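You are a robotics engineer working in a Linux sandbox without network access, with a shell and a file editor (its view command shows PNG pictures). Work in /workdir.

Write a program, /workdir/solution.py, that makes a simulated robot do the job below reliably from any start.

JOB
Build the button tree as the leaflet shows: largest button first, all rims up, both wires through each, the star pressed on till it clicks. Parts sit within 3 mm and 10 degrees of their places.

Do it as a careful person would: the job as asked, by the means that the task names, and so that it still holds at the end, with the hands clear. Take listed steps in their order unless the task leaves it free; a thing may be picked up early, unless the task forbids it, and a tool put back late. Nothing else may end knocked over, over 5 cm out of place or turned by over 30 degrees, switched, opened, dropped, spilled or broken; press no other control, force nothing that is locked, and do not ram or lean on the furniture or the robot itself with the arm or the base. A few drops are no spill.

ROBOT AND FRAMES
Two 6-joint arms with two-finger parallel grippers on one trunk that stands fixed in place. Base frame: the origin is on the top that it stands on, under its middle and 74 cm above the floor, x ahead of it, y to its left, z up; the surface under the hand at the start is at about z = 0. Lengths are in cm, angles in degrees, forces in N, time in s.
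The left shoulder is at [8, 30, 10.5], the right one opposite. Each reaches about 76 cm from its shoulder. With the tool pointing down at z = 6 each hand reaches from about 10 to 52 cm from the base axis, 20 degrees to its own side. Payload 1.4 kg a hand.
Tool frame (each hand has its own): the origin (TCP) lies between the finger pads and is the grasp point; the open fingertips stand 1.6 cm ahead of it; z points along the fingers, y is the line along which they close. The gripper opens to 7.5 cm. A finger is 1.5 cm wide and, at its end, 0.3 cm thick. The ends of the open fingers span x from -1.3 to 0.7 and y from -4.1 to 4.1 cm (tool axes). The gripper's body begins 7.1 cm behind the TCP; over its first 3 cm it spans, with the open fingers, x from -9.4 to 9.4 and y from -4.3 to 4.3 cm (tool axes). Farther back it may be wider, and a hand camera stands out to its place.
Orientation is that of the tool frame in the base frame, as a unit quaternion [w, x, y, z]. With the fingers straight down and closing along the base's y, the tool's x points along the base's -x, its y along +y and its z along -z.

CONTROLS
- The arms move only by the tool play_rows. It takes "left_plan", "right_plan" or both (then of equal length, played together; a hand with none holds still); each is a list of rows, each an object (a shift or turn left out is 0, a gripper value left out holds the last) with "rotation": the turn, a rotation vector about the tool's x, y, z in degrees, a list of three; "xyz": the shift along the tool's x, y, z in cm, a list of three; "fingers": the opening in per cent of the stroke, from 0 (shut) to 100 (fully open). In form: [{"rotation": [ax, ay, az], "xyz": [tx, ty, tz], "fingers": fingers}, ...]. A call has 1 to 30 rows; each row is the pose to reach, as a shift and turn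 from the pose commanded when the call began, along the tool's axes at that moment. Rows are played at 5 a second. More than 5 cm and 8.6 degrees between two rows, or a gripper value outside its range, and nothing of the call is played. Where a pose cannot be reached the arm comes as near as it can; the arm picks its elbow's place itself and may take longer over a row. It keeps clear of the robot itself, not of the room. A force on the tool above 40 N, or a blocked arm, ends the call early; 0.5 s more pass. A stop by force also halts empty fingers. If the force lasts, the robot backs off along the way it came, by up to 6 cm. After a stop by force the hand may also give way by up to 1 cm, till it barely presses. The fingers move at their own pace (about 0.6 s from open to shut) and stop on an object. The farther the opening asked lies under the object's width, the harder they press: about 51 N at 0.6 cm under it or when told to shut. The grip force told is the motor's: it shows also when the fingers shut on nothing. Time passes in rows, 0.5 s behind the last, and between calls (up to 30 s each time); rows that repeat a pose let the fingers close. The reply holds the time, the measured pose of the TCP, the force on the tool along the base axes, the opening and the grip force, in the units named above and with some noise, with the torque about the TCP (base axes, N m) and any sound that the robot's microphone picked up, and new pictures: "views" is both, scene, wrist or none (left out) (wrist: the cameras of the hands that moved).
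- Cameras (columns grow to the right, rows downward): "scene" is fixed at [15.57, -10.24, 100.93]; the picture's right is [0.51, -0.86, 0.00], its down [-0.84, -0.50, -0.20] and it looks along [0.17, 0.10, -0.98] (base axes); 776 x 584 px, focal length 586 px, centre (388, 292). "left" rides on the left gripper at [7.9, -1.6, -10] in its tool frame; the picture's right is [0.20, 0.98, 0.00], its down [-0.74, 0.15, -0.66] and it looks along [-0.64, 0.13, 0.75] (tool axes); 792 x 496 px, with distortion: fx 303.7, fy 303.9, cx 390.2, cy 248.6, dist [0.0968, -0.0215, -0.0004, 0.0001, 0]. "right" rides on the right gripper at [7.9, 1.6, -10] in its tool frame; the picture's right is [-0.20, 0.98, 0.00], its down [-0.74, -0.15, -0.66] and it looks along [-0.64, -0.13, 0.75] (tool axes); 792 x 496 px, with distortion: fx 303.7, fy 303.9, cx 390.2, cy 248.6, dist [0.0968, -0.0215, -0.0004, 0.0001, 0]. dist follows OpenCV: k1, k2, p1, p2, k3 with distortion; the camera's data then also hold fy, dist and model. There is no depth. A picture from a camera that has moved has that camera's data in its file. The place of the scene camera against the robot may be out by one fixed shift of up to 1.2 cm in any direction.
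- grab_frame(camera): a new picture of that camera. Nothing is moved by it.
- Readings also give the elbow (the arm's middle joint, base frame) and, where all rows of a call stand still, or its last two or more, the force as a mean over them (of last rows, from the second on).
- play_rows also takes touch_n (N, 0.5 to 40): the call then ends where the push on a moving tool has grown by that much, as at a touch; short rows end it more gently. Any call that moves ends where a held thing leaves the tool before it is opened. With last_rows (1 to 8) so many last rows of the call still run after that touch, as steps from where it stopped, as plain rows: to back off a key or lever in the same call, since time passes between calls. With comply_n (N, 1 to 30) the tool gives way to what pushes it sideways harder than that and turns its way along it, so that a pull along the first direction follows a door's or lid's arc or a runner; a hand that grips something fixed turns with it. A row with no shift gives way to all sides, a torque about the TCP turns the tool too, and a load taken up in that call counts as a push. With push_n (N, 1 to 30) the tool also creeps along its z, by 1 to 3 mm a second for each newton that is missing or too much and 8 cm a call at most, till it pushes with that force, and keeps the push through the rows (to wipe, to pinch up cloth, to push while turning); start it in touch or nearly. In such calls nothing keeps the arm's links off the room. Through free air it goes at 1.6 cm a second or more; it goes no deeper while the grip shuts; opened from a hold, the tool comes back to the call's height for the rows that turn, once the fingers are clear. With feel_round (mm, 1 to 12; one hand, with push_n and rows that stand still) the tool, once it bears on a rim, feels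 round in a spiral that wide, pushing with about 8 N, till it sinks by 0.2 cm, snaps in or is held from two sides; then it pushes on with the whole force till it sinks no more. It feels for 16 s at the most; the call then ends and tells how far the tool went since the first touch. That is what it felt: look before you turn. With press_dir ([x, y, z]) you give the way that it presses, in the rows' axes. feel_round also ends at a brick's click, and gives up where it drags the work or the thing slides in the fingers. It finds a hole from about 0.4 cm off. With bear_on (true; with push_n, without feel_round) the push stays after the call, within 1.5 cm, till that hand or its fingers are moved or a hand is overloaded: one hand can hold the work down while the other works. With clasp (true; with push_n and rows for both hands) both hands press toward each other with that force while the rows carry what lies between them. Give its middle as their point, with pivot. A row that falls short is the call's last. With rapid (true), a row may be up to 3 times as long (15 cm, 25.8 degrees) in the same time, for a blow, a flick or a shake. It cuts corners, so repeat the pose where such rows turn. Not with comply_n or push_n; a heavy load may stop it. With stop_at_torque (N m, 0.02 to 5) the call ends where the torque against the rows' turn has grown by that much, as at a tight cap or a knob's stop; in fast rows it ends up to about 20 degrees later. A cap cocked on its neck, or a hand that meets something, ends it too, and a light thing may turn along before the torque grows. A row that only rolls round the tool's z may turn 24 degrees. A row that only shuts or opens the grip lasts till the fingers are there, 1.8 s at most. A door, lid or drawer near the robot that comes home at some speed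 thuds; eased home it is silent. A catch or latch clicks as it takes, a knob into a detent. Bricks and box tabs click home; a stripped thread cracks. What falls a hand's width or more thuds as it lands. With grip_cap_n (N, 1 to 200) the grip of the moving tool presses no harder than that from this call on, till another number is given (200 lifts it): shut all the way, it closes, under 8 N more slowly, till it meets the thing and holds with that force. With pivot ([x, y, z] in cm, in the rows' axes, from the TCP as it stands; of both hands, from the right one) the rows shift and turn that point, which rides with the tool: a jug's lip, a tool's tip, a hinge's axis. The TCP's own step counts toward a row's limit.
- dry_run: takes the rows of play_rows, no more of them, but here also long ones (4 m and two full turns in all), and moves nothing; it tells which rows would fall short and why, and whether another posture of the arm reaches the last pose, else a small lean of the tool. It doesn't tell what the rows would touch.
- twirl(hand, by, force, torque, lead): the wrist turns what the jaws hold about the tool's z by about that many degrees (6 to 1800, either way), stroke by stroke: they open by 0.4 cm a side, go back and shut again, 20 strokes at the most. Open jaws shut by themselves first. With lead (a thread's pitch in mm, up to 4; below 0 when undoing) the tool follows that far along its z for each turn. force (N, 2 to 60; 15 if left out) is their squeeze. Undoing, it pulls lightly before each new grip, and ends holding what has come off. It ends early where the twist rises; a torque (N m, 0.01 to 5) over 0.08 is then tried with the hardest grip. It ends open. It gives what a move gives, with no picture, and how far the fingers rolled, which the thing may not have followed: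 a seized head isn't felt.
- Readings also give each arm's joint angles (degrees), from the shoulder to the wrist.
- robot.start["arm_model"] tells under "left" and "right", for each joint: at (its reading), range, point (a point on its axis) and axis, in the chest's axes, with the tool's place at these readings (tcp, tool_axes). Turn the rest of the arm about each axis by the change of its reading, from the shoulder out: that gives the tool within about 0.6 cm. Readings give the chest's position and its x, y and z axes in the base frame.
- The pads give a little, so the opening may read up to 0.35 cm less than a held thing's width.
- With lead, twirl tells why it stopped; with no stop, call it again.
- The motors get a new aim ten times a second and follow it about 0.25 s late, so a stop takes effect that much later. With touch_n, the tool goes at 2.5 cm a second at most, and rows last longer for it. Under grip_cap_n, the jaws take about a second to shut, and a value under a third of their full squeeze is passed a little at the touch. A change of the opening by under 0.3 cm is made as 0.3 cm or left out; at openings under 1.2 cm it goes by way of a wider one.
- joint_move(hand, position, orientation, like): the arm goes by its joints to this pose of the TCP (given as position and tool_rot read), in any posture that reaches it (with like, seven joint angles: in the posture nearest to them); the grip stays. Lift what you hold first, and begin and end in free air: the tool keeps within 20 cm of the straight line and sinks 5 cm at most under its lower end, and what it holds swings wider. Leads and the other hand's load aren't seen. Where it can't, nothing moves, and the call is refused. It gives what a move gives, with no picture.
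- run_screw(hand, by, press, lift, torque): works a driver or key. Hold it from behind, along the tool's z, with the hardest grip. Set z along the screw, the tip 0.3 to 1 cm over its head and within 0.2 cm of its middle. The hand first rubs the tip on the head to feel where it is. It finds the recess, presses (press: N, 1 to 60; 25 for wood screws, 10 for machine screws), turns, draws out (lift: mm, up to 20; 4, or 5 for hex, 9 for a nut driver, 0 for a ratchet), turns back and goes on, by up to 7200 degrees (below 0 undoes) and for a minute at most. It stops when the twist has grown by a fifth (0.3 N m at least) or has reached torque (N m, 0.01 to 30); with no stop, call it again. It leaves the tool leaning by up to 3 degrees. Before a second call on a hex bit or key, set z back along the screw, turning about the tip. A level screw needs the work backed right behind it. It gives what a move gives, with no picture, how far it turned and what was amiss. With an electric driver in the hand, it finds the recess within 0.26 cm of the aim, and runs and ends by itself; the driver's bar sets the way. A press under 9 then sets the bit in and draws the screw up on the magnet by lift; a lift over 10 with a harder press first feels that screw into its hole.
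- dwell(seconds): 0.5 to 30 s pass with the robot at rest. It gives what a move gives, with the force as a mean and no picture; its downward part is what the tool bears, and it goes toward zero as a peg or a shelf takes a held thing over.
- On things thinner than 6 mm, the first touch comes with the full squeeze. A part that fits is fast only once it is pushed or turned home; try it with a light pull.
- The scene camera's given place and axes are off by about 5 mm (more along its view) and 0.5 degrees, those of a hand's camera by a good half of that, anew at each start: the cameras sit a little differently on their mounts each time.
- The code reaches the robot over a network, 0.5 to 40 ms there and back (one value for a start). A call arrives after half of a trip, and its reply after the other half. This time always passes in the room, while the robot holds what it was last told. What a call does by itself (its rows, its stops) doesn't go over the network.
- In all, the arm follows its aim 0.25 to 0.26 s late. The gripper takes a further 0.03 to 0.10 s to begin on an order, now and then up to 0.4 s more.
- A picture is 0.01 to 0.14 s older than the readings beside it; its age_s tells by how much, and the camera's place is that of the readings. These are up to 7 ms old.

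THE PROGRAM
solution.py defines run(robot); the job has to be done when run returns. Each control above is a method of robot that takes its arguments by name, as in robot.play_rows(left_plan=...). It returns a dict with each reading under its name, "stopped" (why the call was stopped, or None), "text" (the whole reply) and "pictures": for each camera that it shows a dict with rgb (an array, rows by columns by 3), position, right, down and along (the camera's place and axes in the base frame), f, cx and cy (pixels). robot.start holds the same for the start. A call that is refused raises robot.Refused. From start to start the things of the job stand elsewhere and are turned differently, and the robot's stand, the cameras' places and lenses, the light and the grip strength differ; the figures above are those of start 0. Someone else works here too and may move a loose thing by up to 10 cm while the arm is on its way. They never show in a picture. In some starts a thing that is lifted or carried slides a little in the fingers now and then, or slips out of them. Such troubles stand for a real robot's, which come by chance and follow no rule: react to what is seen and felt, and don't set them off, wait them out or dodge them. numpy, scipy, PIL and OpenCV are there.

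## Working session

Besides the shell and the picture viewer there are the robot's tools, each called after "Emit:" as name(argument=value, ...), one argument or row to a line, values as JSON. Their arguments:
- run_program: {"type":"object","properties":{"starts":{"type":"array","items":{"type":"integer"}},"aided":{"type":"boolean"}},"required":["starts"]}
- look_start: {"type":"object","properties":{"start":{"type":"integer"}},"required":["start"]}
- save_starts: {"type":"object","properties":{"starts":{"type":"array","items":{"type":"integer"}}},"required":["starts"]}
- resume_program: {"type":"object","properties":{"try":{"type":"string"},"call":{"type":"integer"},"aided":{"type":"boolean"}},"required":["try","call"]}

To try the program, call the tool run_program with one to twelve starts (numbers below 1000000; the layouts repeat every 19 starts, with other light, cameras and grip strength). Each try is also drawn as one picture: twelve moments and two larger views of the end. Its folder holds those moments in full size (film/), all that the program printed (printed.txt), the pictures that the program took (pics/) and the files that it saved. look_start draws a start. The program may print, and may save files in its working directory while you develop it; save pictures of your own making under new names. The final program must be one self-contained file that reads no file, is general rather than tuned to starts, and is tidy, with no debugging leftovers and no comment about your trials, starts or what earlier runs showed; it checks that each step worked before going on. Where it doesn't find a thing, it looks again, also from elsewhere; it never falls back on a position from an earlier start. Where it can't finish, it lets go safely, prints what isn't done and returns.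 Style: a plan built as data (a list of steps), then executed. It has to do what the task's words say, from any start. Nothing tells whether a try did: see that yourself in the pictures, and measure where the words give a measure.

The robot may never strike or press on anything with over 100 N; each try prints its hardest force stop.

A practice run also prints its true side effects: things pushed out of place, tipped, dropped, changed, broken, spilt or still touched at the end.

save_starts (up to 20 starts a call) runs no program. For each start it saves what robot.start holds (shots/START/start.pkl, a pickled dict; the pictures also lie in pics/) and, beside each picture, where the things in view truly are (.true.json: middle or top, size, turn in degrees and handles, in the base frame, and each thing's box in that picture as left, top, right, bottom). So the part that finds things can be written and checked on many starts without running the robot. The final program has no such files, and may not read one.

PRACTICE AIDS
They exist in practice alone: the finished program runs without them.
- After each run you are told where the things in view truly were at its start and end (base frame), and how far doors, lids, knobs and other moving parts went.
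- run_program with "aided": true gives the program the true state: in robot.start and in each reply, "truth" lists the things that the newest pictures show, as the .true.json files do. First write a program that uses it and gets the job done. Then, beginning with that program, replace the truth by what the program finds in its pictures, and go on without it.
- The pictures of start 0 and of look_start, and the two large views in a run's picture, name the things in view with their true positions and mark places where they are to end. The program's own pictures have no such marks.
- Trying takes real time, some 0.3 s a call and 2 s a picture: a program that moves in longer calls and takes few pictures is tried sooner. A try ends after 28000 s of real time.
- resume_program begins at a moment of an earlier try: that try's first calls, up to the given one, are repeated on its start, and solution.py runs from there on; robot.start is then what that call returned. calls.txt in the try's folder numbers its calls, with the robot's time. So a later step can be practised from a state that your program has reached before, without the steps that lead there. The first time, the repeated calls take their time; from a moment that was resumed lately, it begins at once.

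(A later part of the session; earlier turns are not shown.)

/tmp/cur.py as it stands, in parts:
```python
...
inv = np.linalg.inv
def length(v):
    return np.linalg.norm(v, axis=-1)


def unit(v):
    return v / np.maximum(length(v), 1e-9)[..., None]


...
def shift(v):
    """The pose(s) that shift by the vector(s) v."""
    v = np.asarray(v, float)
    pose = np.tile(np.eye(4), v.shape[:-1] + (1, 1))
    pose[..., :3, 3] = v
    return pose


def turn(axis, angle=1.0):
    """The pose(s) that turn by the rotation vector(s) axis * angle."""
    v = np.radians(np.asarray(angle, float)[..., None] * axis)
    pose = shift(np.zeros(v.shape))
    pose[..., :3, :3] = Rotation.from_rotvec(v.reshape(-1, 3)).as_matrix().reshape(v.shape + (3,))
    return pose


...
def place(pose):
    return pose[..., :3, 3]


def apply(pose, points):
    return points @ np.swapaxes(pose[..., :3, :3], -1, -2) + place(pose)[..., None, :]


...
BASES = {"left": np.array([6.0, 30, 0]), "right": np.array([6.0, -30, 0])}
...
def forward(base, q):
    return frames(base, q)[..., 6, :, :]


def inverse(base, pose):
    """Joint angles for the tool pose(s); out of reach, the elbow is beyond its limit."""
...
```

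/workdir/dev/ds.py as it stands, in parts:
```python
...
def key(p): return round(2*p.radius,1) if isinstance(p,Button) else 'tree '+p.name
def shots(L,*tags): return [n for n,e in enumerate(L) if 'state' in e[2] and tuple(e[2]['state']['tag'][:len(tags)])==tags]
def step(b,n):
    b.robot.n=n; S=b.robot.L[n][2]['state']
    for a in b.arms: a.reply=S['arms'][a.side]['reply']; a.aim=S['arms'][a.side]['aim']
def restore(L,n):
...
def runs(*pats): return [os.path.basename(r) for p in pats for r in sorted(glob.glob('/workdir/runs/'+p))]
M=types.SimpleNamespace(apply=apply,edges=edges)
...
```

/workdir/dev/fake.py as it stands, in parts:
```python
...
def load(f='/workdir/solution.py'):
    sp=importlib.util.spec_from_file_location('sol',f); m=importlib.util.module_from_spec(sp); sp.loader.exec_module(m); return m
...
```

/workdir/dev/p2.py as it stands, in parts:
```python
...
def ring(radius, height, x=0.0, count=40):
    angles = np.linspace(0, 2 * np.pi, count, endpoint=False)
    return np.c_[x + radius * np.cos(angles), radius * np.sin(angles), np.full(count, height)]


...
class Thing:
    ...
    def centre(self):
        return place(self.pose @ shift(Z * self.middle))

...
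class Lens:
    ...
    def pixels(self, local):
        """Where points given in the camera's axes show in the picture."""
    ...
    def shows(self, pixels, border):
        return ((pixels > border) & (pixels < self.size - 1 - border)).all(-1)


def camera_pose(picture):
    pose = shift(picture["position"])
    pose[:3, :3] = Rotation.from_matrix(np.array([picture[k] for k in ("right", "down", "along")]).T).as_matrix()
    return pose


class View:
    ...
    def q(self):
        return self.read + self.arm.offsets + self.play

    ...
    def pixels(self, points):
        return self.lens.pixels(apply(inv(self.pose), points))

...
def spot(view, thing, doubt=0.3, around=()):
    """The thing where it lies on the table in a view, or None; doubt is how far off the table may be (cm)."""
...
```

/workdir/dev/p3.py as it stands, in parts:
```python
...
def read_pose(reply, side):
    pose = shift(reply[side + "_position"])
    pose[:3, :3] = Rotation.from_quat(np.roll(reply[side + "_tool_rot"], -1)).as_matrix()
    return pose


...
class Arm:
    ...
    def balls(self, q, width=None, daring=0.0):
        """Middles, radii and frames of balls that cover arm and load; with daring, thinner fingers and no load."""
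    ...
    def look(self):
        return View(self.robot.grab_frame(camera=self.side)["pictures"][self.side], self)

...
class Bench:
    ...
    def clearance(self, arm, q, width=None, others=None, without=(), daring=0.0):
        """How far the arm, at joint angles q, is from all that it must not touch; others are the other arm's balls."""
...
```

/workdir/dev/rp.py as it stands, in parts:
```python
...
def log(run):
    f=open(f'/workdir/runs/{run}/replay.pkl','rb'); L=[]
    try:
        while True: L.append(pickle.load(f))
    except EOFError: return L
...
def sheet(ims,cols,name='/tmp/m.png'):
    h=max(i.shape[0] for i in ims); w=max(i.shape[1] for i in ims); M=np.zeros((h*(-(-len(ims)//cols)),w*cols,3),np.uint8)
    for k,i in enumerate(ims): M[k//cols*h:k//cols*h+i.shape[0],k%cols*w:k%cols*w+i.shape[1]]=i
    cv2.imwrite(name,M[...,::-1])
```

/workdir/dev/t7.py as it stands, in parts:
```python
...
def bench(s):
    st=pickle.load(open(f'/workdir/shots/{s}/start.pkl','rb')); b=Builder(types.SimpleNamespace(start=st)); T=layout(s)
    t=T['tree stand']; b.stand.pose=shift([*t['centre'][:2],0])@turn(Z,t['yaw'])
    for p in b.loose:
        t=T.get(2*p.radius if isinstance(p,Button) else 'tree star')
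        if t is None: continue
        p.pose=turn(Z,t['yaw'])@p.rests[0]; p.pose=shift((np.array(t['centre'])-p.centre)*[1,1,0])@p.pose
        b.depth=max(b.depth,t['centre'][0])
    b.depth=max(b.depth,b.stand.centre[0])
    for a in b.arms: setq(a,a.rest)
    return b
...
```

Emit:
run_program(
  starts=[0,1,3,11],
  aided=true,
)

```text
start 0: the program ran to its end; ended at 562 s after 518 calls; force stops 0; side effects: none; picture: runs/016_start0/film.png
truly, at the start (base frame, cm): tree stand middle [20.7, 1.7, 6.4], turned 138.0 degrees; coat button middle [37.4, -15.0, 0.4], turned 80.0 degrees; coat button middle [38.2, 12.8, 0.4], turned -137.0 degrees; coat button middle [49.8, 20.4, 0.4], turned -172.0 degrees; coat button middle [25.8, -11.7, 0.4], turned 49.0 degrees; coat button middle [24.1, 20.3, 0.4], turned -93.0 degrees; coat button middle [35.5, -3.4, 0.4], turned 117.0 degrees; coat button middle [35.0, 21.6, 0.4], turned 11.0 degrees; tree star middle [12.2, -15.6, 0.9], turned 144.0 degrees; stock box middle [66.5, -32.5, 4.1], turned -90.0 degrees; stock box middle [66.5, 39.5, 4.1], turned -90.0 degrees; leaflet middle [66.3, 8.5, 13.3], turned -88.0 degrees; stock box middle [66.5, -52.5, 4.1], turned -90.0 degrees
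truly, at the end (base frame, cm): tree stand middle [20.7, 1.7, 6.4], turned 138.0 degrees; coat button middle [20.8, 1.8, 6.6], turned 138.0 degrees; coat button middle [20.8, 1.7, 7.4], turned 137.0 degrees; coat button middle [20.8, 1.7, 8.2], turned 137.0 degrees; coat button middle [20.8, 1.8, 9.0], turned 140.0 degrees; coat button middle [20.8, 1.7, 9.8], turned 137.0 degrees; coat button middle [20.8, 1.7, 10.6], turned 139.0 degrees; coat button middle [20.7, 1.8, 11.4], turned -42.0 degrees; tree star middle [20.7, 1.7, 14.1], turned 138.0 degrees; stock box middle [66.5, -32.5, 4.1], turned -90.0 degrees; stock box middle [66.5, 39.5, 4.1], turned -90.0 degrees; cottage roof middle [24.0, 74.5, 4.5], turned -90.0 degrees; stock box middle [66.5, -52.5, 4.1], turned -90.0 degrees
The button tree is built.

start 1: the program ran to its end; ended at 545 s after 512 calls; force stops 0; side effects: none; picture: runs/016_start1/film.png
truly, at the start (base frame, cm): tree stand middle [39.2, 2.0, 6.4], turned -8.0 degrees; coat button middle [37.5, -24.8, 0.4], turned 88.0 degrees; coat button middle [25.6, -7.5, 0.4], turned 70.0 degrees; coat button middle [42.7, 19.8, 0.4], turned 14.0 degrees; coat button middle [12.7, -10.7, 0.4], turned 23.0 degrees; coat button middle [34.3, 25.3, 0.4], turned -178.0 degrees; coat button middle [48.1, -9.0, 0.4], turned -135.0 degrees; coat button middle [50.9, 1.3, 0.4], turned 151.0 degrees; tree star middle [33.2, -14.9, 0.9], turned -175.0 degrees; stock box middle [66.5, -32.5, 4.1], turned -90.0 degrees; stock box middle [66.5, 39.5, 4.1], turned -90.0 degrees; leaflet middle [66.0, 7.3, 13.3], turned -84.0 degrees; stock box middle [66.5, -52.5, 4.1], turned -90.0 degrees
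truly, at the end (base frame, cm): tree stand middle [39.2, 2.0, 6.4], turned -9.0 degrees; coat button middle [39.2, 2.0, 6.6], turned 170.0 degrees; coat button middle [39.2, 2.1, 7.4], turned 173.0 degrees; coat button middle [39.2, 2.1, 8.2], turned -9.0 degrees; coat button middle [39.2, 2.1, 9.0], turned 173.0 degrees; coat button middle [39.2, 2.1, 9.8], turned 173.0 degrees; coat button middle [39.3, 2.1, 10.6], turned 171.0 degrees; coat button middle [39.2, 2.0, 11.4], turned 172.0 degrees; tree star middle [39.2, 2.0, 14.1], turned 171.0 degrees; stock box middle [66.5, 39.5, 4.1], turned -90.0 degrees; cottage roof middle [24.0, 74.5, 4.5], turned -90.0 degrees; stock box middle [66.5, -32.5, 4.1], turned -90.0 degrees
thread the 5.3 cm button: the left arm was stopped: stopped in row 14 (left hand): the held thing left the tool; the commanded pose is now the measured one
thread the 4.3 cm button: the left arm was stopped: stopped in row 17 (left hand): the held thing left the tool; the commanded pose is now the measured one
The button tree is built.

start 3: the program ran to its end; ended at 536 s after 490 calls; force stops 0; side effects: none; picture: runs/016_start3/film.png
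truly, at the start (base frame, cm): tree stand middle [14.1, 7.0, 6.4], turned -164.0 degrees; coat button middle [44.8, -20.9, 0.4], turned 151.0 degrees; coat button middle [31.6, 17.2, 0.4], turned 177.0 degrees; coat button middle [46.0, 23.8, 0.4], turned -67.0 degrees; coat button middle [31.9, -13.4, 0.4], turned 66.0 degrees; coat button middle [19.8, 16.8, 0.4], turned -5.0 degrees; coat button middle [32.8, -5.7, 0.4], turned 77.0 degrees; coat button middle [42.4, 9.9, 0.4], turned 12.0 degrees; tree star middle [22.0, -23.5, 0.9], turned 34.0 degrees; stock box middle [66.5, -32.5, 4.1], turned -90.0 degrees; stock box middle [66.5, 39.5, 4.1], turned -90.0 degrees; stock box middle [66.5, -52.5, 4.1], turned -90.0 degrees; leaflet middle [61.9, 0.7, 13.3], turned -93.0 degrees
truly, at the end (base frame, cm): tree stand middle [14.1, 7.0, 6.4], turned -164.0 degrees; coat button middle [14.1, 6.9, 6.6], turned -165.0 degrees; coat button middle [14.1, 7.0, 7.4], turned -164.0 degrees; coat button middle [14.0, 7.0, 8.2], turned -164.0 degrees; coat button middle [14.1, 7.0, 9.0], turned 14.0 degrees; coat button middle [14.1, 7.0, 9.8], turned 13.0 degrees; coat button middle [14.1, 7.0, 10.6], turned 15.0 degrees; coat button middle [14.1, 7.0, 11.4], turned 16.0 degrees; tree star middle [14.1, 7.0, 14.1], turned 16.0 degrees; stock box middle [66.5, -32.5, 4.1], turned -90.0 degrees; stock box middle [66.5, 39.5, 4.1], turned -90.0 degrees; cottage roof middle [24.0, 74.5, 4.5], turned -90.0 degrees
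thread the 4.8 cm button: there is no free way for the right arm
thread the 4.8 cm button: there is no free way for the right arm
The button tree is built.

start 11: the program ran to its end; ended at 677 s after 509 calls; force stops 1, the hardest at 50 N; side effects: none; picture: runs/016_start11/film.png
truly, at the start (base frame, cm): tree stand middle [32.6, 10.9, 6.4], turned 144.0 degrees; coat button middle [25.7, -24.1, 0.4], turned 51.0 degrees; coat button middle [20.3, -12.8, 0.4], turned 160.0 degrees; coat button middle [17.0, 36.5, 0.4], turned -67.0 degrees; coat button middle [9.3, -3.4, 0.4], turned -59.0 degrees; coat button middle [16.1, 17.3, 0.4], turned -28.0 degrees; coat button middle [22.8, -2.6, 0.4], turned -76.0 degrees; coat button middle [35.1, -5.6, 0.4], turned -17.0 degrees; tree star middle [3.0, -16.1, 0.9], turned -178.0 degrees; stock box middle [56.5, -32.5, 4.1], turned -90.0 degrees; stock box middle [56.5, 39.5, 4.1], turned -90.0 degrees; leaflet middle [51.8, 2.8, 13.3], turned -91.0 degrees; stock box middle [56.5, -52.5, 4.1], turned -90.0 degrees
truly, at the end (base frame, cm): tree stand middle [32.6, 10.9, 6.4], turned 144.0 degrees; coat button middle [32.5, 10.9, 6.6], turned 145.0 degrees; coat button middle [32.6, 10.8, 7.4], turned 143.0 degrees; coat button middle [32.6, 10.9, 8.2], turned 141.0 degrees; coat button middle [32.5, 10.9, 9.0], turned 142.0 degrees; coat button middle [32.6, 10.9, 9.8], turned -38.0 degrees; coat button middle [32.6, 10.9, 10.6], turned 142.0 degrees; coat button middle [32.6, 10.9, 11.4], turned -37.0 degrees; tree star middle [3.0, -16.1, 0.9], turned -178.0 degrees; stock box middle [56.5, 39.5, 4.1], turned -90.0 degrees; stock box middle [56.5, -32.5, 4.1], turned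 -90.0 degrees; stock box middle [56.5, -52.5, 4.1], turned -90.0 degrees; leaflet middle [51.8, 2.8, 13.3], turned -91.0 degrees
thread the 4.3 cm button: the left arm was stopped: stopped in row 6 (left hand): the held thing left the tool; the commanded pose is now the measured one
thread the 3.2 cm button: the left arm was stopped: stopped in row 7 (left hand): the held thing left the tool; the commanded pose is now the measured one
press the star on: the right arm was stopped: stopped in row 4 (right hand): the force on the tool passed its limit at 50 N (the readings are from after the stop) (hand on the robot's body); the commanded pose is now the measured one
press the star on: the right arm was stopped: out of reach
press the star on: the right arm was stopped: out of reach
press the star on: the right arm was stopped: out of reach
press the star on: the right arm was stopped: out of reach
press the star on: the right arm was stopped: out of reach
Not done: press the star on; move the hands clear
```

```bash
cd /workdir/runs; tail -n 42 016_start0/say.txt | cut -c1-220; echo; tail -n 22 016_start11/say.txt | cut -c1-220
```

```text
[369s #348-371 cpu1.4] thread 
   #374 true way [-0.1  0. ] z 10.7 yaw 0 tilt 1 F [1.  1.2 1.6] 
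[376s #378-378 cpu0.3] is_seated True z 10.22 [0.6  0.55 0.81 0.65] truth (array([20.8,  1.7, 10.6]), 139.0, 0)
[391s #381-390 cpu0.1] close_in 2.6 cm button left cost 1.3 w 2.49 at [34.91 21.77  1.77] tilt 25 q [-17.  -3.  45.  24.   3.  -5.] 2.6 cm button: e[ 0.37 -0.03] z-0.08 yaw e-2 F [-2.9 -0.1  8.8]
[393s #392-392 cpu0.0] feel_load True seen 0.80 hold [0.41 0.04 1.92] w 2.49 tilt 1.0 2.6 cm button: e[0.54 0.08] z3.95 yaw e-2 truth (array([35. , 21.6,  4.4]), 11.0, 1)
[404s #392-398 cpu0.6] approach 
   #400 way [ 0.23 -0.62 -1.83] spin [-2.2 -0.1 -1.6] sh [0.71 0.71 0.69 0.69] true way [ 0.2 -0.6] z 15.1 yaw -2 tilt 1 F [-1.1  2.5 -2.2] 
   #407 way [ 0.   -0.07 -0.83] spin [-0.4  0.3  0.3] sh [0.72 0.72 0.64 0.66] true way [-0.1 -0.1] z 14.1 yaw 0 tilt 1 F [ 0.  -2.3  1.5] 
   #414 way [-0.03 -0.01 -0.3 ] spin [ 0.4 -0.4  0.1] sh [0.7  0.71 0.58 0.64] true way [-0.1  0. ] z 13.6 yaw 0 tilt 1 F [ 1.2 -2.7  0.7] 
   #416 true way [-0.1 -0.1] z 13.3 yaw 0 tilt 1 F [-0.2  0.   1. ] 
   #418 true way [-0.1  0. ] z 13.1 yaw 0 tilt 1 F [ 0.8 -2.3 -0.6] 
   #419 true way [-0.1 -0.1] z 12.9 yaw 0 tilt 1 F [ 1.  -1.8  0.6] 
   #420 true way [-0.1 -0.1] z 12.7 yaw 0 tilt 1 F [ 0.5 -1.   0.4] 
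   #422 way [-0.02 -0.01  0.53] spin [ 0.5 -0.3  0.6] sh [0.68 0.71 0.64 0.65] true way [-0.1  0. ] z 12.7 yaw 0 tilt 1 F [ 0.5 -1.   0.4] 
[417s #398-422 cpu1.4] thread 
   #425 true way [-0.1 -0.1] z 11.4 yaw 0 tilt 1 F [ 0.  -2.1  0.4] 
[423s #429-429 cpu0.3] is_seated True z 10.97 [0.65 0.63 0.44 0.62] truth (array([20.7,  1.8, 11.4]), -42.0, 0)
[494s #457-457 cpu0.6] pin_stand stand: e[0.19 0.14] z0.00 yaw e-1 n7
[500s #457-463 cpu0.1] close_in star right cost 3.9 w 2.44 at [ 11.09 -16.47   2.22] tilt 10 q [ 70. -27.  57.  52.  -6.  38.] star: e[-0.62  0.32] z1.46 yaw e10 F [ 0.8 -0.7 -0.9]
[502s #464-464 cpu0.7] pin_stand stand: e[0.21 0.18] z0.00 yaw e-1 n7
[502s #465-465 cpu0.0] feel_load True seen 0.66 hold [ 0.38 -0.05  0.52] w 2.44 tilt 107.4 star: e[-0.24 -0.  ] z5.98 yaw e-11 truth (array([ 12.7, -15.4,   5.3]), 134.0, 101)
[502s #465-465 cpu0.2] meeting [  2.16  27.27   5.27   0.85 232.   153.  ]
[506s #467-467 cpu0.0] feel_load True seen 0.69 hold [ 0.41 -0.08  0.52] w 2.44 tilt 56.6 star: e[ 0.15 -0.42] z10.66 yaw e-2 truth (array([ 37.5, -17.2,  11.9]), 172.0, 54)
[521s #468-481 cpu0.2] close_in star left cost 2.2 w 0.76 at [ 37.34 -16.25  12.55] tilt 59 q [-45.  28.   4.   2. -27. -60.] star: e[ 0.39 -0.57] z10.99 yaw e-2 F [0.7 0.2 1.1]
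[523s #465-483 cpu0.4] hand_over 
[523s #483-483 cpu0.7] pin_stand stand: e[0.22 0.19] z0.00 yaw e-1 n7
[523s #484-484 cpu0.0] feel_load True seen 0.86 hold [0.9  0.02 3.55] w 0.76 tilt 58.3 star: e[ 0.16 -0.74] z10.84 yaw e-2 truth (array([ 37.6, -17.1,  11.9]), 173.0, 57)
[539s #484-491 cpu1.0] approach 
   #493 way [ 0.18 -0.47 -2.03] spin [0.4 2.3 2.6] sh [0.82 0.65 0.82 0.7 ] true way [ 0.3 -0.5] z 17.1 yaw 1 tilt 2 F [-0.6  2.6 -1.3] 
   #499 way [-0.12 -0.06 -0.9 ] spin [-0.7  1.1  0.6] sh [0.82 0.6  0.83 0.72] true way [-0.1 -0.1] z 16.0 yaw -1 tilt 2 F [ 1.1 -1.3  1.8] 
   #503 way [ 0.05 -0.03 -0.26] spin [-1.3  0.3 -0.1] sh [0.8  0.67 0.83 0.73] true way [0. 0.] z 15.4 yaw 0 tilt 2 F [-0.3  2.1 -2. ] 
   #504 true way [0.  0.1] z 15.3 yaw 0 tilt 2 F [ 0.2 -0.1  0.8] 
   #505 true way [0. 0.] z 14.9 yaw 0 tilt 2 F [ 1.4 -0.5  1.3] 
   #506 true way [0.  0.1] z 14.8 yaw 0 tilt 2 F [ 0.2 -0.4  1.1] 
   #507 true way [0. 0.] z 14.5 yaw 0 tilt 2 F [ 1.2 -1.7  1.9] 
   #509 way [0.07 0.05 0.63] spin [-1.4  0.2 -0.6] sh [0.82 0.68 0.8  0.68] true way [0. 0.] z 14.5 yaw 0 tilt 2 F [ 1.2 -1.7  1.9] 
[549s #491-509 cpu1.9] thread 
   #510 true way [0. 0.] z 14.3 yaw 0 tilt 2 F [ 1.  -1.5  4.4] 
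   #511 true way [0. 0.] z 14.1 yaw 0 tilt 2 F [ 1.6  0.3 10.6] snap
[552s #510-512 cpu0.0] press 
[554s #516-516 cpu0.4] is_seated True z 11.93 [0.79 0.59 0.78 0.58] truth (array([20.7,  1.7, 14.1]), 138.0, 0)
end t 561.9 calls 518 cpu 46.487125475

[655s #490-491 cpu0.0] recover 
[655s #491-491 cpu0.8] pin_stand stand: e[-0.03 -0.2 ] z-0.00 yaw e2 n10
[657s #493-493 cpu0.8] pin_stand stand: e[-0.03 -0.21] z-0.00 yaw e2 n10
[660s #495] close_in TROUBLE the right arm was stopped: out of reach
[660s #495] take TROUBLE the right arm was stopped: out of reach
[660s #495] fetch TROUBLE the right arm was stopped: out of reach
[661s #495-496 cpu0.0] recover 
[661s #496-496 cpu0.8] pin_stand stand: e[-0.02 -0.21] z-0.00 yaw e2 n10
[664s #499] close_in TROUBLE the right arm was stopped: out of reach
[664s #499] take TROUBLE the right arm was stopped: out of reach
[664s #499] fetch TROUBLE the right arm was stopped: out of reach
[665s #499-500 cpu0.0] recover 
[668s #503] close_in TROUBLE the right arm was stopped: out of reach
[668s #503] take TROUBLE the right arm was stopped: out of reach
[668s #503] fetch TROUBLE the right arm was stopped: out of reach
[669s #503-504 cpu0.0] recover 
[672s #507] close_in TROUBLE the right arm was stopped: out of reach
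[672s #507] take TROUBLE the right arm was stopped: out of reach
[672s #507] fetch TROUBLE the right arm was stopped: out of reach
[672s #507-508 cpu0.0] recover 
[677s #507-509 cpu0.0] give_up 
end t 676.6 calls 509 cpu 78.661547562
```

View /workdir/runs/016_start11/film.png

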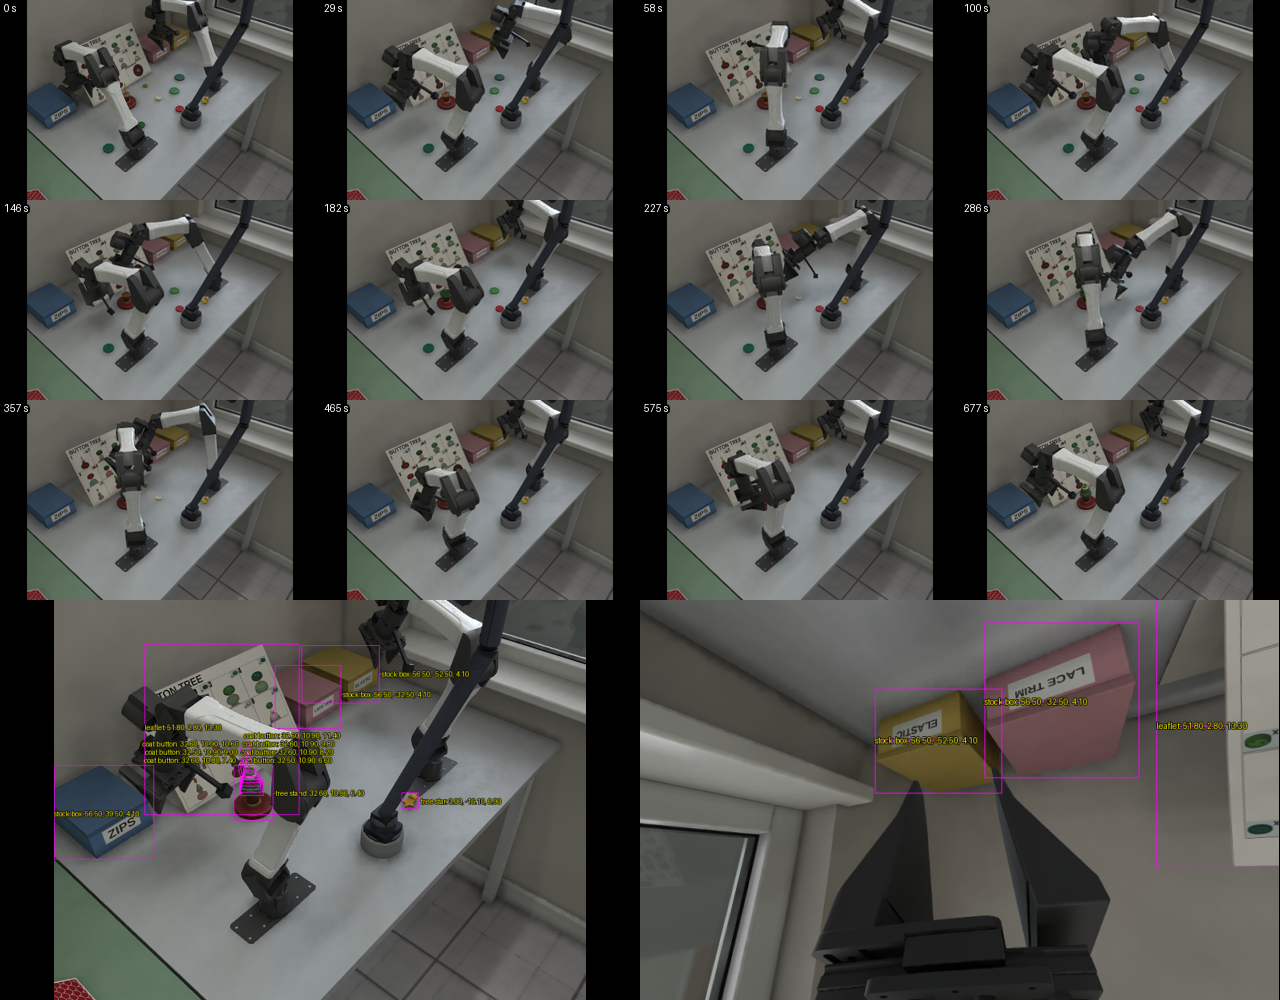

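```bash
cd /workdir/dev; export OMP_NUM_THREADS=1; grep -n -A12 "^\[57[0-9]s\|^\[56[0-9]s" ../runs/016_start11/say.txt | tail -n 14| cut -c1-200; cat > /tmp/q.py <<'E'
import sys; sys.path.insert(0,'/workdir/dev')
from ds import *
L=log('016_start11')
b=restore(L,shots(L)[-1]); a=b.arms[1]
for n in range(484,500):
    nm,k,o=L[n]
    if nm=='play_rows':
        T=read_pose(o,'right'); q=inverse(a.told_base,T)
        print(n,list(k),len(list(k.values())[0]),place(T),q.round(),o['right_wrist_force'],o['right_width'],'room %.1f'%b.clearance(a,q+a.offsets,o['right_width'],[],b.loose,0), [l for l in o['text'].split('\n') if 'reach' in l or 'stopped' in l][:1])
    else: print(n,nm,k,o['state']['tag'][:3],o['state']['loose']['tree star'][0] is not None and place(o['state']['loose']['tree star'][0]))
print(a.errors)
ns=[n for n in shots(L) if n>484][:3]
sheet([L[n][2]['pictures']['right']['rgb'] for n in ns[:2]],2)
E
python3 /tmp/q.py
```

```text
484 ['right_plan'] 7 [  0.53 -15.42   6.87] [107. -31.  49.  59.  -6.  39.] [-0.7, 1.3, 0.4] 4.22 room 5.0 []
485 grab_frame {'camera': 'right'} ['take', 'fetch', 'carry_out'] False
486 grab_frame {'camera': 'right'} ['close_in', 'take', 'fetch'] [  3.62 -18.73   1.45]
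487 ['right_plan'] 5 [  0.33 -14.89   4.78] [106. -31.  54.  52.  -5.  38.] [-1.2, 1.7, 4.0] 4.18 room 3.6 []
488 ['right_plan'] 1 [  0.42 -14.88   4.88] [106. -35.  56.  51.  -5.  39.] [-2.9, 4.3, 6.1] 4.18 room 3.4 []
489 ['right_plan'] 1 [  0.45 -14.83   4.94] [105. -40.  58.  50.  -5.  39.] [-3.5, 4.7, 6.1] 4.14 room 3.3 []
490 ['right_plan'] 1 [  0.46 -14.81   4.95] [105. -40.  59.  49.  -5.  39.] [-3.3, 4.4, 7.6] 4.14 room 3.3 ["right hand out of reach, approached as far as the arm can: row 1 (row 1: the arm would meet the robot's body; short by 0.5 cm and 3.0 degrees)"]
491 ['right_plan'] 4 [  0.87 -15.56   7.15] [105. -42.  54.  56.  -5.  38.] [-2.2, 3.3, -2.9] 4.18 room 4.2 []
492 ['right_plan'] 6 [  0.7  -15.71   6.74] [106. -31.  49.  60.  -5.  37.] [0.5, 2.9, -3.0] 4.18 room 5.0 []
493 grab_frame {'camera': 'right'} ['take', 'fetch', 'carry_out'] False
494 grab_frame {'camera': 'right'} ['close_in', 'take', 'fetch'] [  3.53 -19.08   1.45]
495 ['right_plan'] 5 [  0.67 -15.5    5.62] [107. -32.  52.  56.  -6.  38.] [-1.3, 5.8, 8.8] 4.18 room 4.5 ["right hand out of reach, approached as far as the arm can: row 5 (row 5: the arm would meet the robot's body; short by 0.6 cm and 0.0 degrees)"]
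496 ['right_plan'] 3 [  0.54 -15.71   6.81] [108. -33.  50.  59.  -6.  39.] [0.4, 4.0, -3.3] 4.18 room 5.6 []
497 grab_frame {'camera': 'right'} ['take', 'fetch', 'carry_out'] False
498 grab_frame {'camera': 'right'} ['close_in', 'take', 'fetch'] [  3.46 -19.05   1.45]
499 ['right_plan'] 5 [  0.56 -15.8    6.69] [108. -33.  50.  59.  -7.  39.] [-0.9, 5.6, 8.2] 4.18 room 5.6 ["right hand out of reach, approached as far as the arm can: row 2 (row 2: the arm would meet the robot's body; short by 0.4 cm and 0.0 degrees)"]
[ 1.47  0.14  0.28  4.33 -0.21 -0.98  0.46  0.02  0.03]
```

View /tmp/m.png

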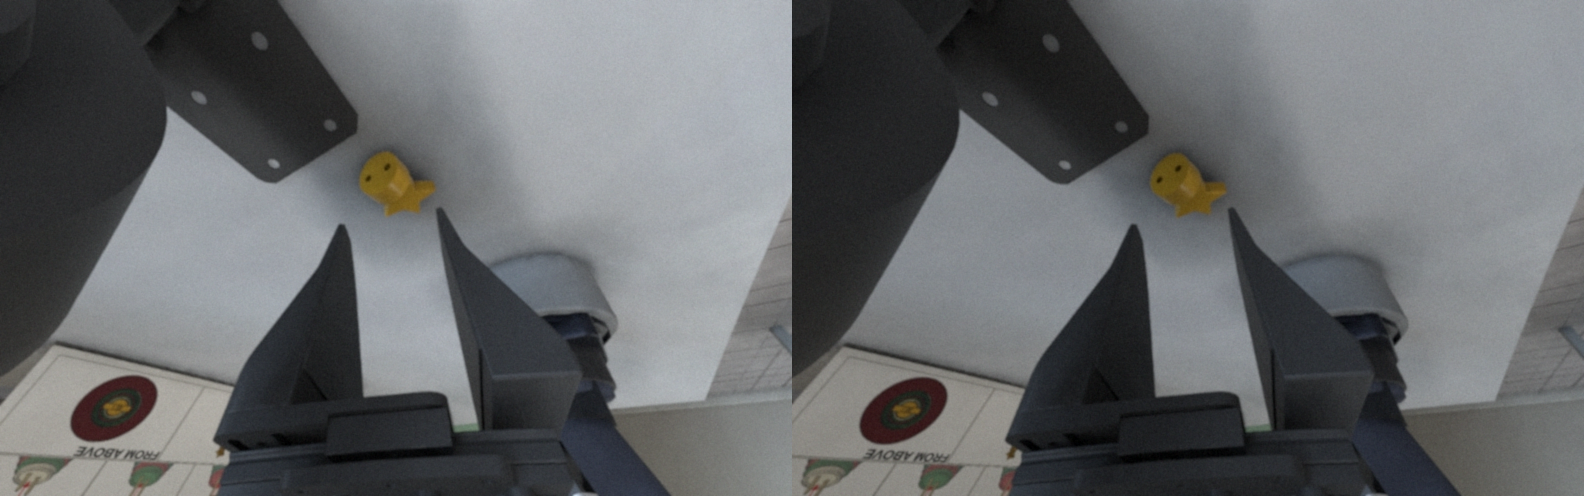

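```bash
cd /workdir/dev; export OMP_NUM_THREADS=1; cat > /tmp/q.py <<'E'
import sys; sys.path.insert(0,'/workdir/dev')
from ds import *
L=log('016_start11')
b=restore(L,shots(L)[-1]); a=b.arms[1]
print(a.base,b.arms[0].base)
def info(q,base):
    s=a.base; a.base=base; M,R,K=a.balls(q,4.2); a.base=s
    o,i=K==6,K<=2; G=length(M[o][:,None]-M[i])-R[o][:,None]-R[i]; k=np.unravel_index(G.argmin(),G.shape)
    return 'gap %.1f'%G.min(),(M[o][k[0]]-base).round(1),R[o][k[0]],K[i][k[1]]
for n in range(470,500):
    nm,k,o=L[n]
    if nm=='play_rows' and 'right_plan' in k:
        T=read_pose(o,'right'); q=inverse(a.told_base,T); TT=forward(a.base,q+a.offsets)
        print(n,np.array(o['right_joint angles'])[[0,1,3,4,5,6]].round(),q.round(),o['right_wrist_force'],'A',*info(q+a.offsets,a.base),'B',*info(inverse(a.told_base,TT),a.told_base),'R',*info(q,a.told_base),'!'*('meet' in o['text']),'S'*bool(o['stopped']))
n=[n for n in shots(L) if n>484][0]; step(b,n); v=a.look()
im=np.clip(v.image*1.6,0,255).astype(np.uint8).copy()
for base,col in ((a.base,(255,0,0)),(a.told_base,(0,255,0))):
    for p in v.pixels(np.vstack([ring(3.2,0.3)+base,[base+[0,y,0.3] for y in np.arange(0,12,1.)]])): cv2.circle(im,tuple(p.astype(int).tolist()),2,col,-1)
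sheet([im],1)
E
python3 /tmp/q.py; cat e10.py a10.py
```

```text
[  8.38 -30.66  -0.19] [ 7.53 29.06 -0.4 ]
471 [ 79.  20.  86.  81. 129.  97.] [ 79.  20.  -4.  81. -39.  97.] [0.0, -3.1, -0.4] A gap 3.1 [ 8.2 33.5 23.7] 3.5 2 B gap 3.1 [10.6 32.8 23.5] 3.5 2 R gap 3.1 [ 9.2 34.1 23.8] 3.5 2  
473 [46. 34. 50. 80. 91. -8.] [ 46.  34. -40.  80.  -1.  -8.] [-2.2, -3.2, -1.6] A gap 3.7 [29.2 31.2 29.9] 3.5 2 B gap 3.7 [31.6 30.6 29.7] 3.5 2 R gap 3.7 [30.6 31.1 30.4] 3.5 2  
475 [  8. -20. 118.  82.  80.  76.] [  8. -20.  28.  82.  10.  76.] [0.6, -0.5, 1.4] A gap 3.7 [16.8  3.6 26.3] 3.5 2 B gap 3.7 [19.2  3.  26.1] 3.5 2 R gap 3.7 [17.8  3.4 26.4] 3.5 2  
477 [109. -32. 138.  63.  98.  43.] [109. -32.  48.  63.  -9.  43.] [1.7, 1.3, 22.0] A gap 2.8 [-2.7  9.2 13.4] 1.1 1 B gap 1.6 [-0.3  8.5 13.2] 1.1 1 R gap 3.7 [-4.5 14.7 20.6] 3.5 2  
480 [109. -33. 138.  64. 100.  41.] [109. -33.  48.  64. -10.  42.] [-0.6, 0.8, 17.6] A gap 2.3 [-2.   8.9 13.4] 1.1 1 B gap 1.1 [-7.5  1.8 15.8] 1.9 1 R gap 3.5 [-10.4   4.   15.7] 1.9 1  S
481 [111. -29. 138.  64. 102.  42.] [111. -29.  48.  64. -12.  42.] [0.7, 0.6, 22.9] A gap 2.6 [-2.3  9.2 13.4] 1.1 1 B gap 1.1 [-7.7  2.  15.7] 1.9 1 R gap 3.6 [-10.7   4.2  15.4] 1.9 1  
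482 [113. -24. 135.  66. 102.  42.] [113. -24.  45.  66. -13.  42.] [0.6, -0.1, 19.6] A gap 3.2 [-2.5 10.1 11.3] 0.8 1 B gap 1.5 [-8.   2.6 16. ] 1.9 1 R gap 3.7 [-5.7 15.9 19.8] 3.5 2  
483 [114. -19. 134.  67. 103.  42.] [114. -19.  44.  67. -13.  42.] [2.7, -1.1, 13.1] A gap 3.5 [-2.8 10.4 11.4] 0.8 1 B gap 1.9 [-8.2  3.  16.1] 1.9 1 R gap 3.7 [-6.5 16.7 19.4] 3.5 2  
484 [107. -31. 139.  59.  96.  39.] [107. -31.  49.  59.  -6.  39.] [-0.7, 1.3, 0.4] A gap 3.1 [-10.1   3.4  15.8] 1.9 1 B gap 1.2 [-7.7  2.8 15.6] 1.9 1 R gap 3.7 [-4.3 15.5 20. ] 3.5 2  
487 [106. -31. 144.  52.  95.  38.] [106. -31.  54.  52.  -5.  38.] [-1.2, 1.7, 4.0] A gap 2.2 [-10.1   3.7  13.4] 1.9 1 B gap -0.1 [-7.8  3.  13.3] 1.9 1 R gap 3.1 [-10.6   5.3  13.1] 1.9 1  
488 [106. -35. 146.  51.  95.  39.] [106. -35.  56.  51.  -5.  39.] [-2.9, 4.3, 6.1] A gap 1.7 [-10.    3.2  13. ] 1.9 1 B gap -0.5 [-7.6  2.6 12.8] 1.9 1 R gap 2.7 [-10.5   4.8  12.8] 1.9 1  
489 [105. -40. 148.  50.  95.  39.] [105. -40.  58.  50.  -5.  39.] [-3.5, 4.7, 6.1] A gap 1.5 [-9.9  2.9 12.5] 1.9 1 B gap -0.7 [-7.6  2.3 12.3] 1.9 1 R gap 2.4 [-10.4   4.5  12.3] 1.9 1  
490 [105. -40. 149.  49.  95.  39.] [105. -40.  59.  49.  -5.  39.] [-3.3, 4.4, 7.6] A gap 1.4 [-9.9  2.9 12.3] 1.9 1 B gap -0.8 [-7.5  2.2 12.2] 1.9 1 R gap 2.3 [-10.4   4.5  12.3] 1.9 1 ! 
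491 [104. -42. 144.  56.  95.  38.] [105. -42.  54.  56.  -5.  38.] [-2.2, 3.3, -2.9] A gap 1.8 [-9.5  2.2 14.6] 1.9 1 B gap -0.0 [-7.1  1.5 14.4] 1.9 1 R gap 2.5 [-10.    3.8  14.5] 1.9 1  
492 [106. -31. 139.  60.  95.  37.] [106. -31.  49.  60.  -5.  37.] [0.5, 2.9, -3.0] A gap 2.8 [-9.7  3.2 15.8] 1.9 1 B gap 0.9 [-7.4  2.5 15.6] 1.9 1 R gap 3.5 [-10.2   4.7  15.5] 1.9 1  
495 [107. -32. 142.  56.  96.  38.] [107. -32.  52.  56.  -6.  38.] [-1.3, 5.8, 8.8] A gap 2.2 [-9.9  3.2 14.3] 1.9 1 B gap 0.1 [-7.5  2.5 14.1] 1.9 1 R gap 2.9 [-10.4   4.7  14. ] 1.9 1 ! 
496 [108. -33. 140.  59.  96.  39.] [108. -33.  50.  59.  -6.  39.] [0.4, 4.0, -3.3] A gap 2.8 [-10.    3.   15.5] 1.9 1 B gap 0.9 [-7.6  2.3 15.3] 1.9 1 R gap 3.5 [-10.5   4.5  15.2] 1.9 1  
499 [108. -33. 140.  59.  96.  39.] [108. -33.  50.  59.  -7.  39.] [-0.9, 5.6, 8.2] A gap 2.7 [-10.    2.9  15.4] 1.9 1 B gap 0.8 [-7.6  2.2 15.2] 1.9 1 R gap 3.4 [-10.5   4.4  15.1] 1.9 1 ! 

def run(robot):
    b=Bench(robot); b.stand.pose=shift([30,0,0]); a=b.arms[0]; out=[]
    b.go(a,inverse(a.base,shift([24,32,12])@hand(5,0)),5.0)
    for r in (8.3,9.3,10.3,11.3,12.3):
        for yaw in range(-100,101,20):
            for tilt in (-35,-20,0,15,30):
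                tool=shift(a.base+[r,0,0.5])@hand(yaw,tilt)@shift([0,0,-1.3]); q=inverse(a.base,tool)
                if slack(q)<2: continue
                s=inv(forward(a.base,a.aim))@tool
                o=robot.dry_run(left_plan=[dict(xyz=place(s).tolist(),rotation=rotvec(s).tolist())])
                out.append((r,yaw,tilt,q,float(b.clearance(a,q,5.0,daring=1.0)),o['text']))
    pickle.dump(out,open('dry.pkl','wb'))
from ds import *
C=[]
for run in runs('014_*'):
    L=log(run)
    for n in shots(L,'measure')[1::8]+shots(L,'add'):
        b=restore(L,n); a=[a for a in b.arms if a.side==L[n][1]['camera']][0]; o=b.other(a); v=a.look(); c=place(o.pose@o.mount); px=v.pixels(c[None])
        if v.lens.shows(px,40).all() and in_sight(place(v.pose),c+np.array([[0,0,2],[0,0,-2],[2,0,0],[-2,0,0]]),v.own_hand()+o.things()).all(): C.append((length(place(v.pose)-c),v,o,c))
C.sort(key=lambda c:c[0]); ims=[]
for d,v,o,c in C[::max(1,len(C)//4)][:4]:
    u=unit(c-place(v.pose)); r=unit(np.cross(u,Z)); w=np.cross(r,u); g=np.arange(-9,9,.05); P=c+g[None,:,None]*r-g[:,None,None]*w
    im=np.clip(255*(v.sample(v.pixels(P))/170)**.55,0,255).astype(np.uint8).copy(); cv2.circle(im,(180,180),3,(255,0,0),-1); cv2.circle(im,(180,180),40,(255,0,0),1); cv2.circle(im,(180,180),60,(0,255,255),1); ims.append(im)
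sheet(ims,4)
```

View /tmp/m.png

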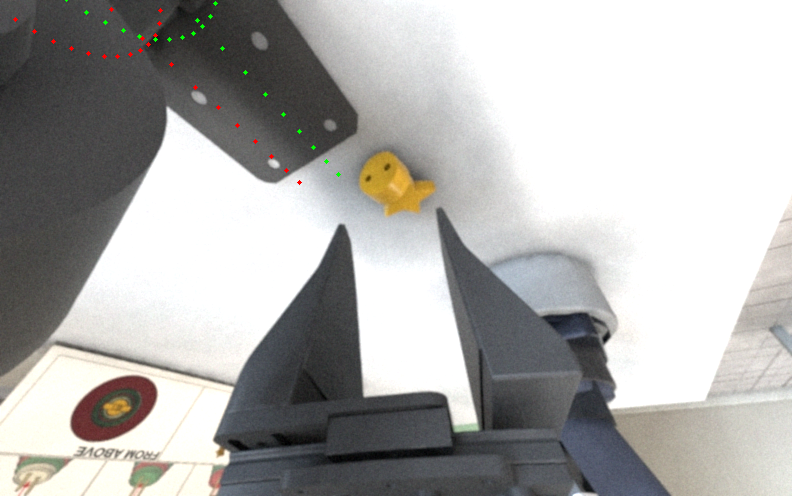

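```bash
cd /workdir/dev; export OMP_NUM_THREADS=1; cat > /tmp/q.py <<'E'
import sys; sys.path.insert(0,'/workdir/dev')
from ds import *
from scipy.optimize import least_squares
# camera poses measured against the true places, all through a run; then both models are fitted to them
def poses(run):
    L=log(run); out={'left':[],'right':[]}
    for n in shots(L):
        tag=L[n][2]['state']['tag']
        if tag[0] not in('view_of','take'): continue
        b=restore(L,n if L[n][2]['state']['stand'] is not None else [m for m in shots(L) if L[m][2]['state']['stand'] is not None][0]); step(b,n)
        a=[a for a in b.arms if a.side==L[n][1]['camera']][0]; v=a.look(); P=[]; Q=[]
        for p in b.loose[:-1]+[b.stand]:
            t=[t for t in L[n][2]['truth'] if key(p) in (t['size'][0],t['name'])]
            tw=t and spot(v,p,0.5)
            if tw and length((tw.centre-t[0]['centre'])[:2])<2.5 and t[0]['centre'][2] in(.4,6.4):
                P.append(apply(inv(v.pose),tw.centre[None])[0]); Q.append([*t[0]['centre'][:2],.4*(p is not b.stand)])
        if P: out[a.side].append((forward(a.told_base,v.read),np.array(P),np.array(Q),a.mount,a.errors,a.first))
    return out
def do(run):
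    R=[]
    for side,D in poses(run).items():
        B=BASES[side]
        def res(x,m):
            r=[]
            for T,P,Q,mount,*_ in D:
                tool=forward(B+x[6:9],inverse(B,T)+x[:6]) if m==1 else forward(B,inverse(B-x[6:9],T)+x[:6])
                loc=apply(inv(tool@mount@shift(x[9:12])@turn(x[12:15])),Q); r.append((unit(loc)-unit(P)).ravel()*304)
            return np.r_[np.concatenate(r),x[9:15]/.3]
        o=[least_squares(res,np.r_[D[0][4][:6],np.zeros(9)],args=(m,),loss='soft_l1') for m in(1,2)]
        R.append(f'{run} {side} n{len(D)} cost {o[0].cost:.0f} {o[1].cost:.0f} {o[0].x[:9]} {o[1].x[:9]}')
    return R
if __name__=='__main__':
    import multiprocessing as mp
    for r in sum(mp.Pool(2).map(do,runs('016_*')),[]): print(r)
E
python3 /tmp/q.py
```

```text
016_start0 left n12 cost 25 25 [-1.   -0.35  0.97  2.62  1.86  0.35  1.51 -0.06 -0.05] [-1.01 -0.11  0.97  2.55  2.07  0.36  1.49 -0.11  0.19]
016_start0 right n8 cost 14 14 [-0.76  1.03 -0.11  2.55  1.92  0.56  1.02 -0.45 -0.11] [-0.63  0.89 -0.02  2.67  1.79  0.62  1.12 -0.44 -0.1 ]
016_start1 left n12 cost 24 24 [-0.29  0.83 -1.51  1.44  0.8  -3.75  0.18  0.19 -0.65] [-0.28  0.85 -1.49  1.42  0.81 -3.75  0.18  0.19 -0.62]
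016_start1 right n9 cost 11 11 [ 0.03  0.7  -1.8   0.68 -0.5   0.52 -0.67  0.03 -0.4 ] [ 0.04  0.7  -1.73  0.64 -0.51  0.53 -0.66  0.03 -0.38]
016_start11 left n22 cost 30 32 [-0.41  0.33  0.19  4.57  1.71  0.21  2.08 -0.28 -0.53] [-0.73  0.31  0.26  4.7   2.17  0.12  2.33 -0.37 -0.36]
016_start11 right n13 cost 24 25 [ 0.09  0.53  0.18  4.45  0.38 -0.91  1.93 -0.22 -0.58] [ 0.46  0.6   0.21  4.61 -0.08 -0.67  2.09 -0.19 -0.36]
016_start3 left n14 cost 23 24 [-0.65  0.54 -0.19  1.68  0.38 -1.34  0.79  0.31 -0.16] [-0.67  0.56 -0.19  1.66  0.46 -1.33  0.78  0.32 -0.12]
016_start3 right n7 cost 10 10 [-0.43  0.41 -0.18  1.64  0.81 -2.28  0.93  0.06 -0.34] [-0.37  0.42 -0.2   1.72  0.76 -2.24  0.97  0.06 -0.31]
```

```bash
cd /workdir/dev; export OMP_NUM_THREADS=1; cat > /tmp/q.py <<'E'
import sys; sys.path.insert(0,'/workdir/dev')
from ds import *
ims=[]
for s in range(19):
    P=pickle.load(open(f'/workdir/shots/{s}/start.pkl','rb'))['pictures']['scene']; lens=Lens(P); eye=camera_pose(P)
    px=lambda p:lens.pixels(apply(inv(eye),np.array(p,float)))
    if not lens.shows(px([[0,0,5],[0,0,30]]),10).all(): continue
    im=np.clip(255*(P['rgb']/200)**.6,0,255).astype(np.uint8).copy()
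    for z in range(0,80,10):
        cv2.polylines(im,[px(ring(4.5,z,-2)).astype(np.int32)],True,(255,0,0),1)
    cv2.putText(im,f'{s} {place(eye).round()}',(5,25),0,.8,(255,255,0),2); ims.append(cv2.resize(im,None,fx=.66,fy=.66,interpolation=cv2.INTER_AREA))
print(len(ims)); sheet(ims[:6],3)
E
python3 /tmp/q.py
```

```text
19
```

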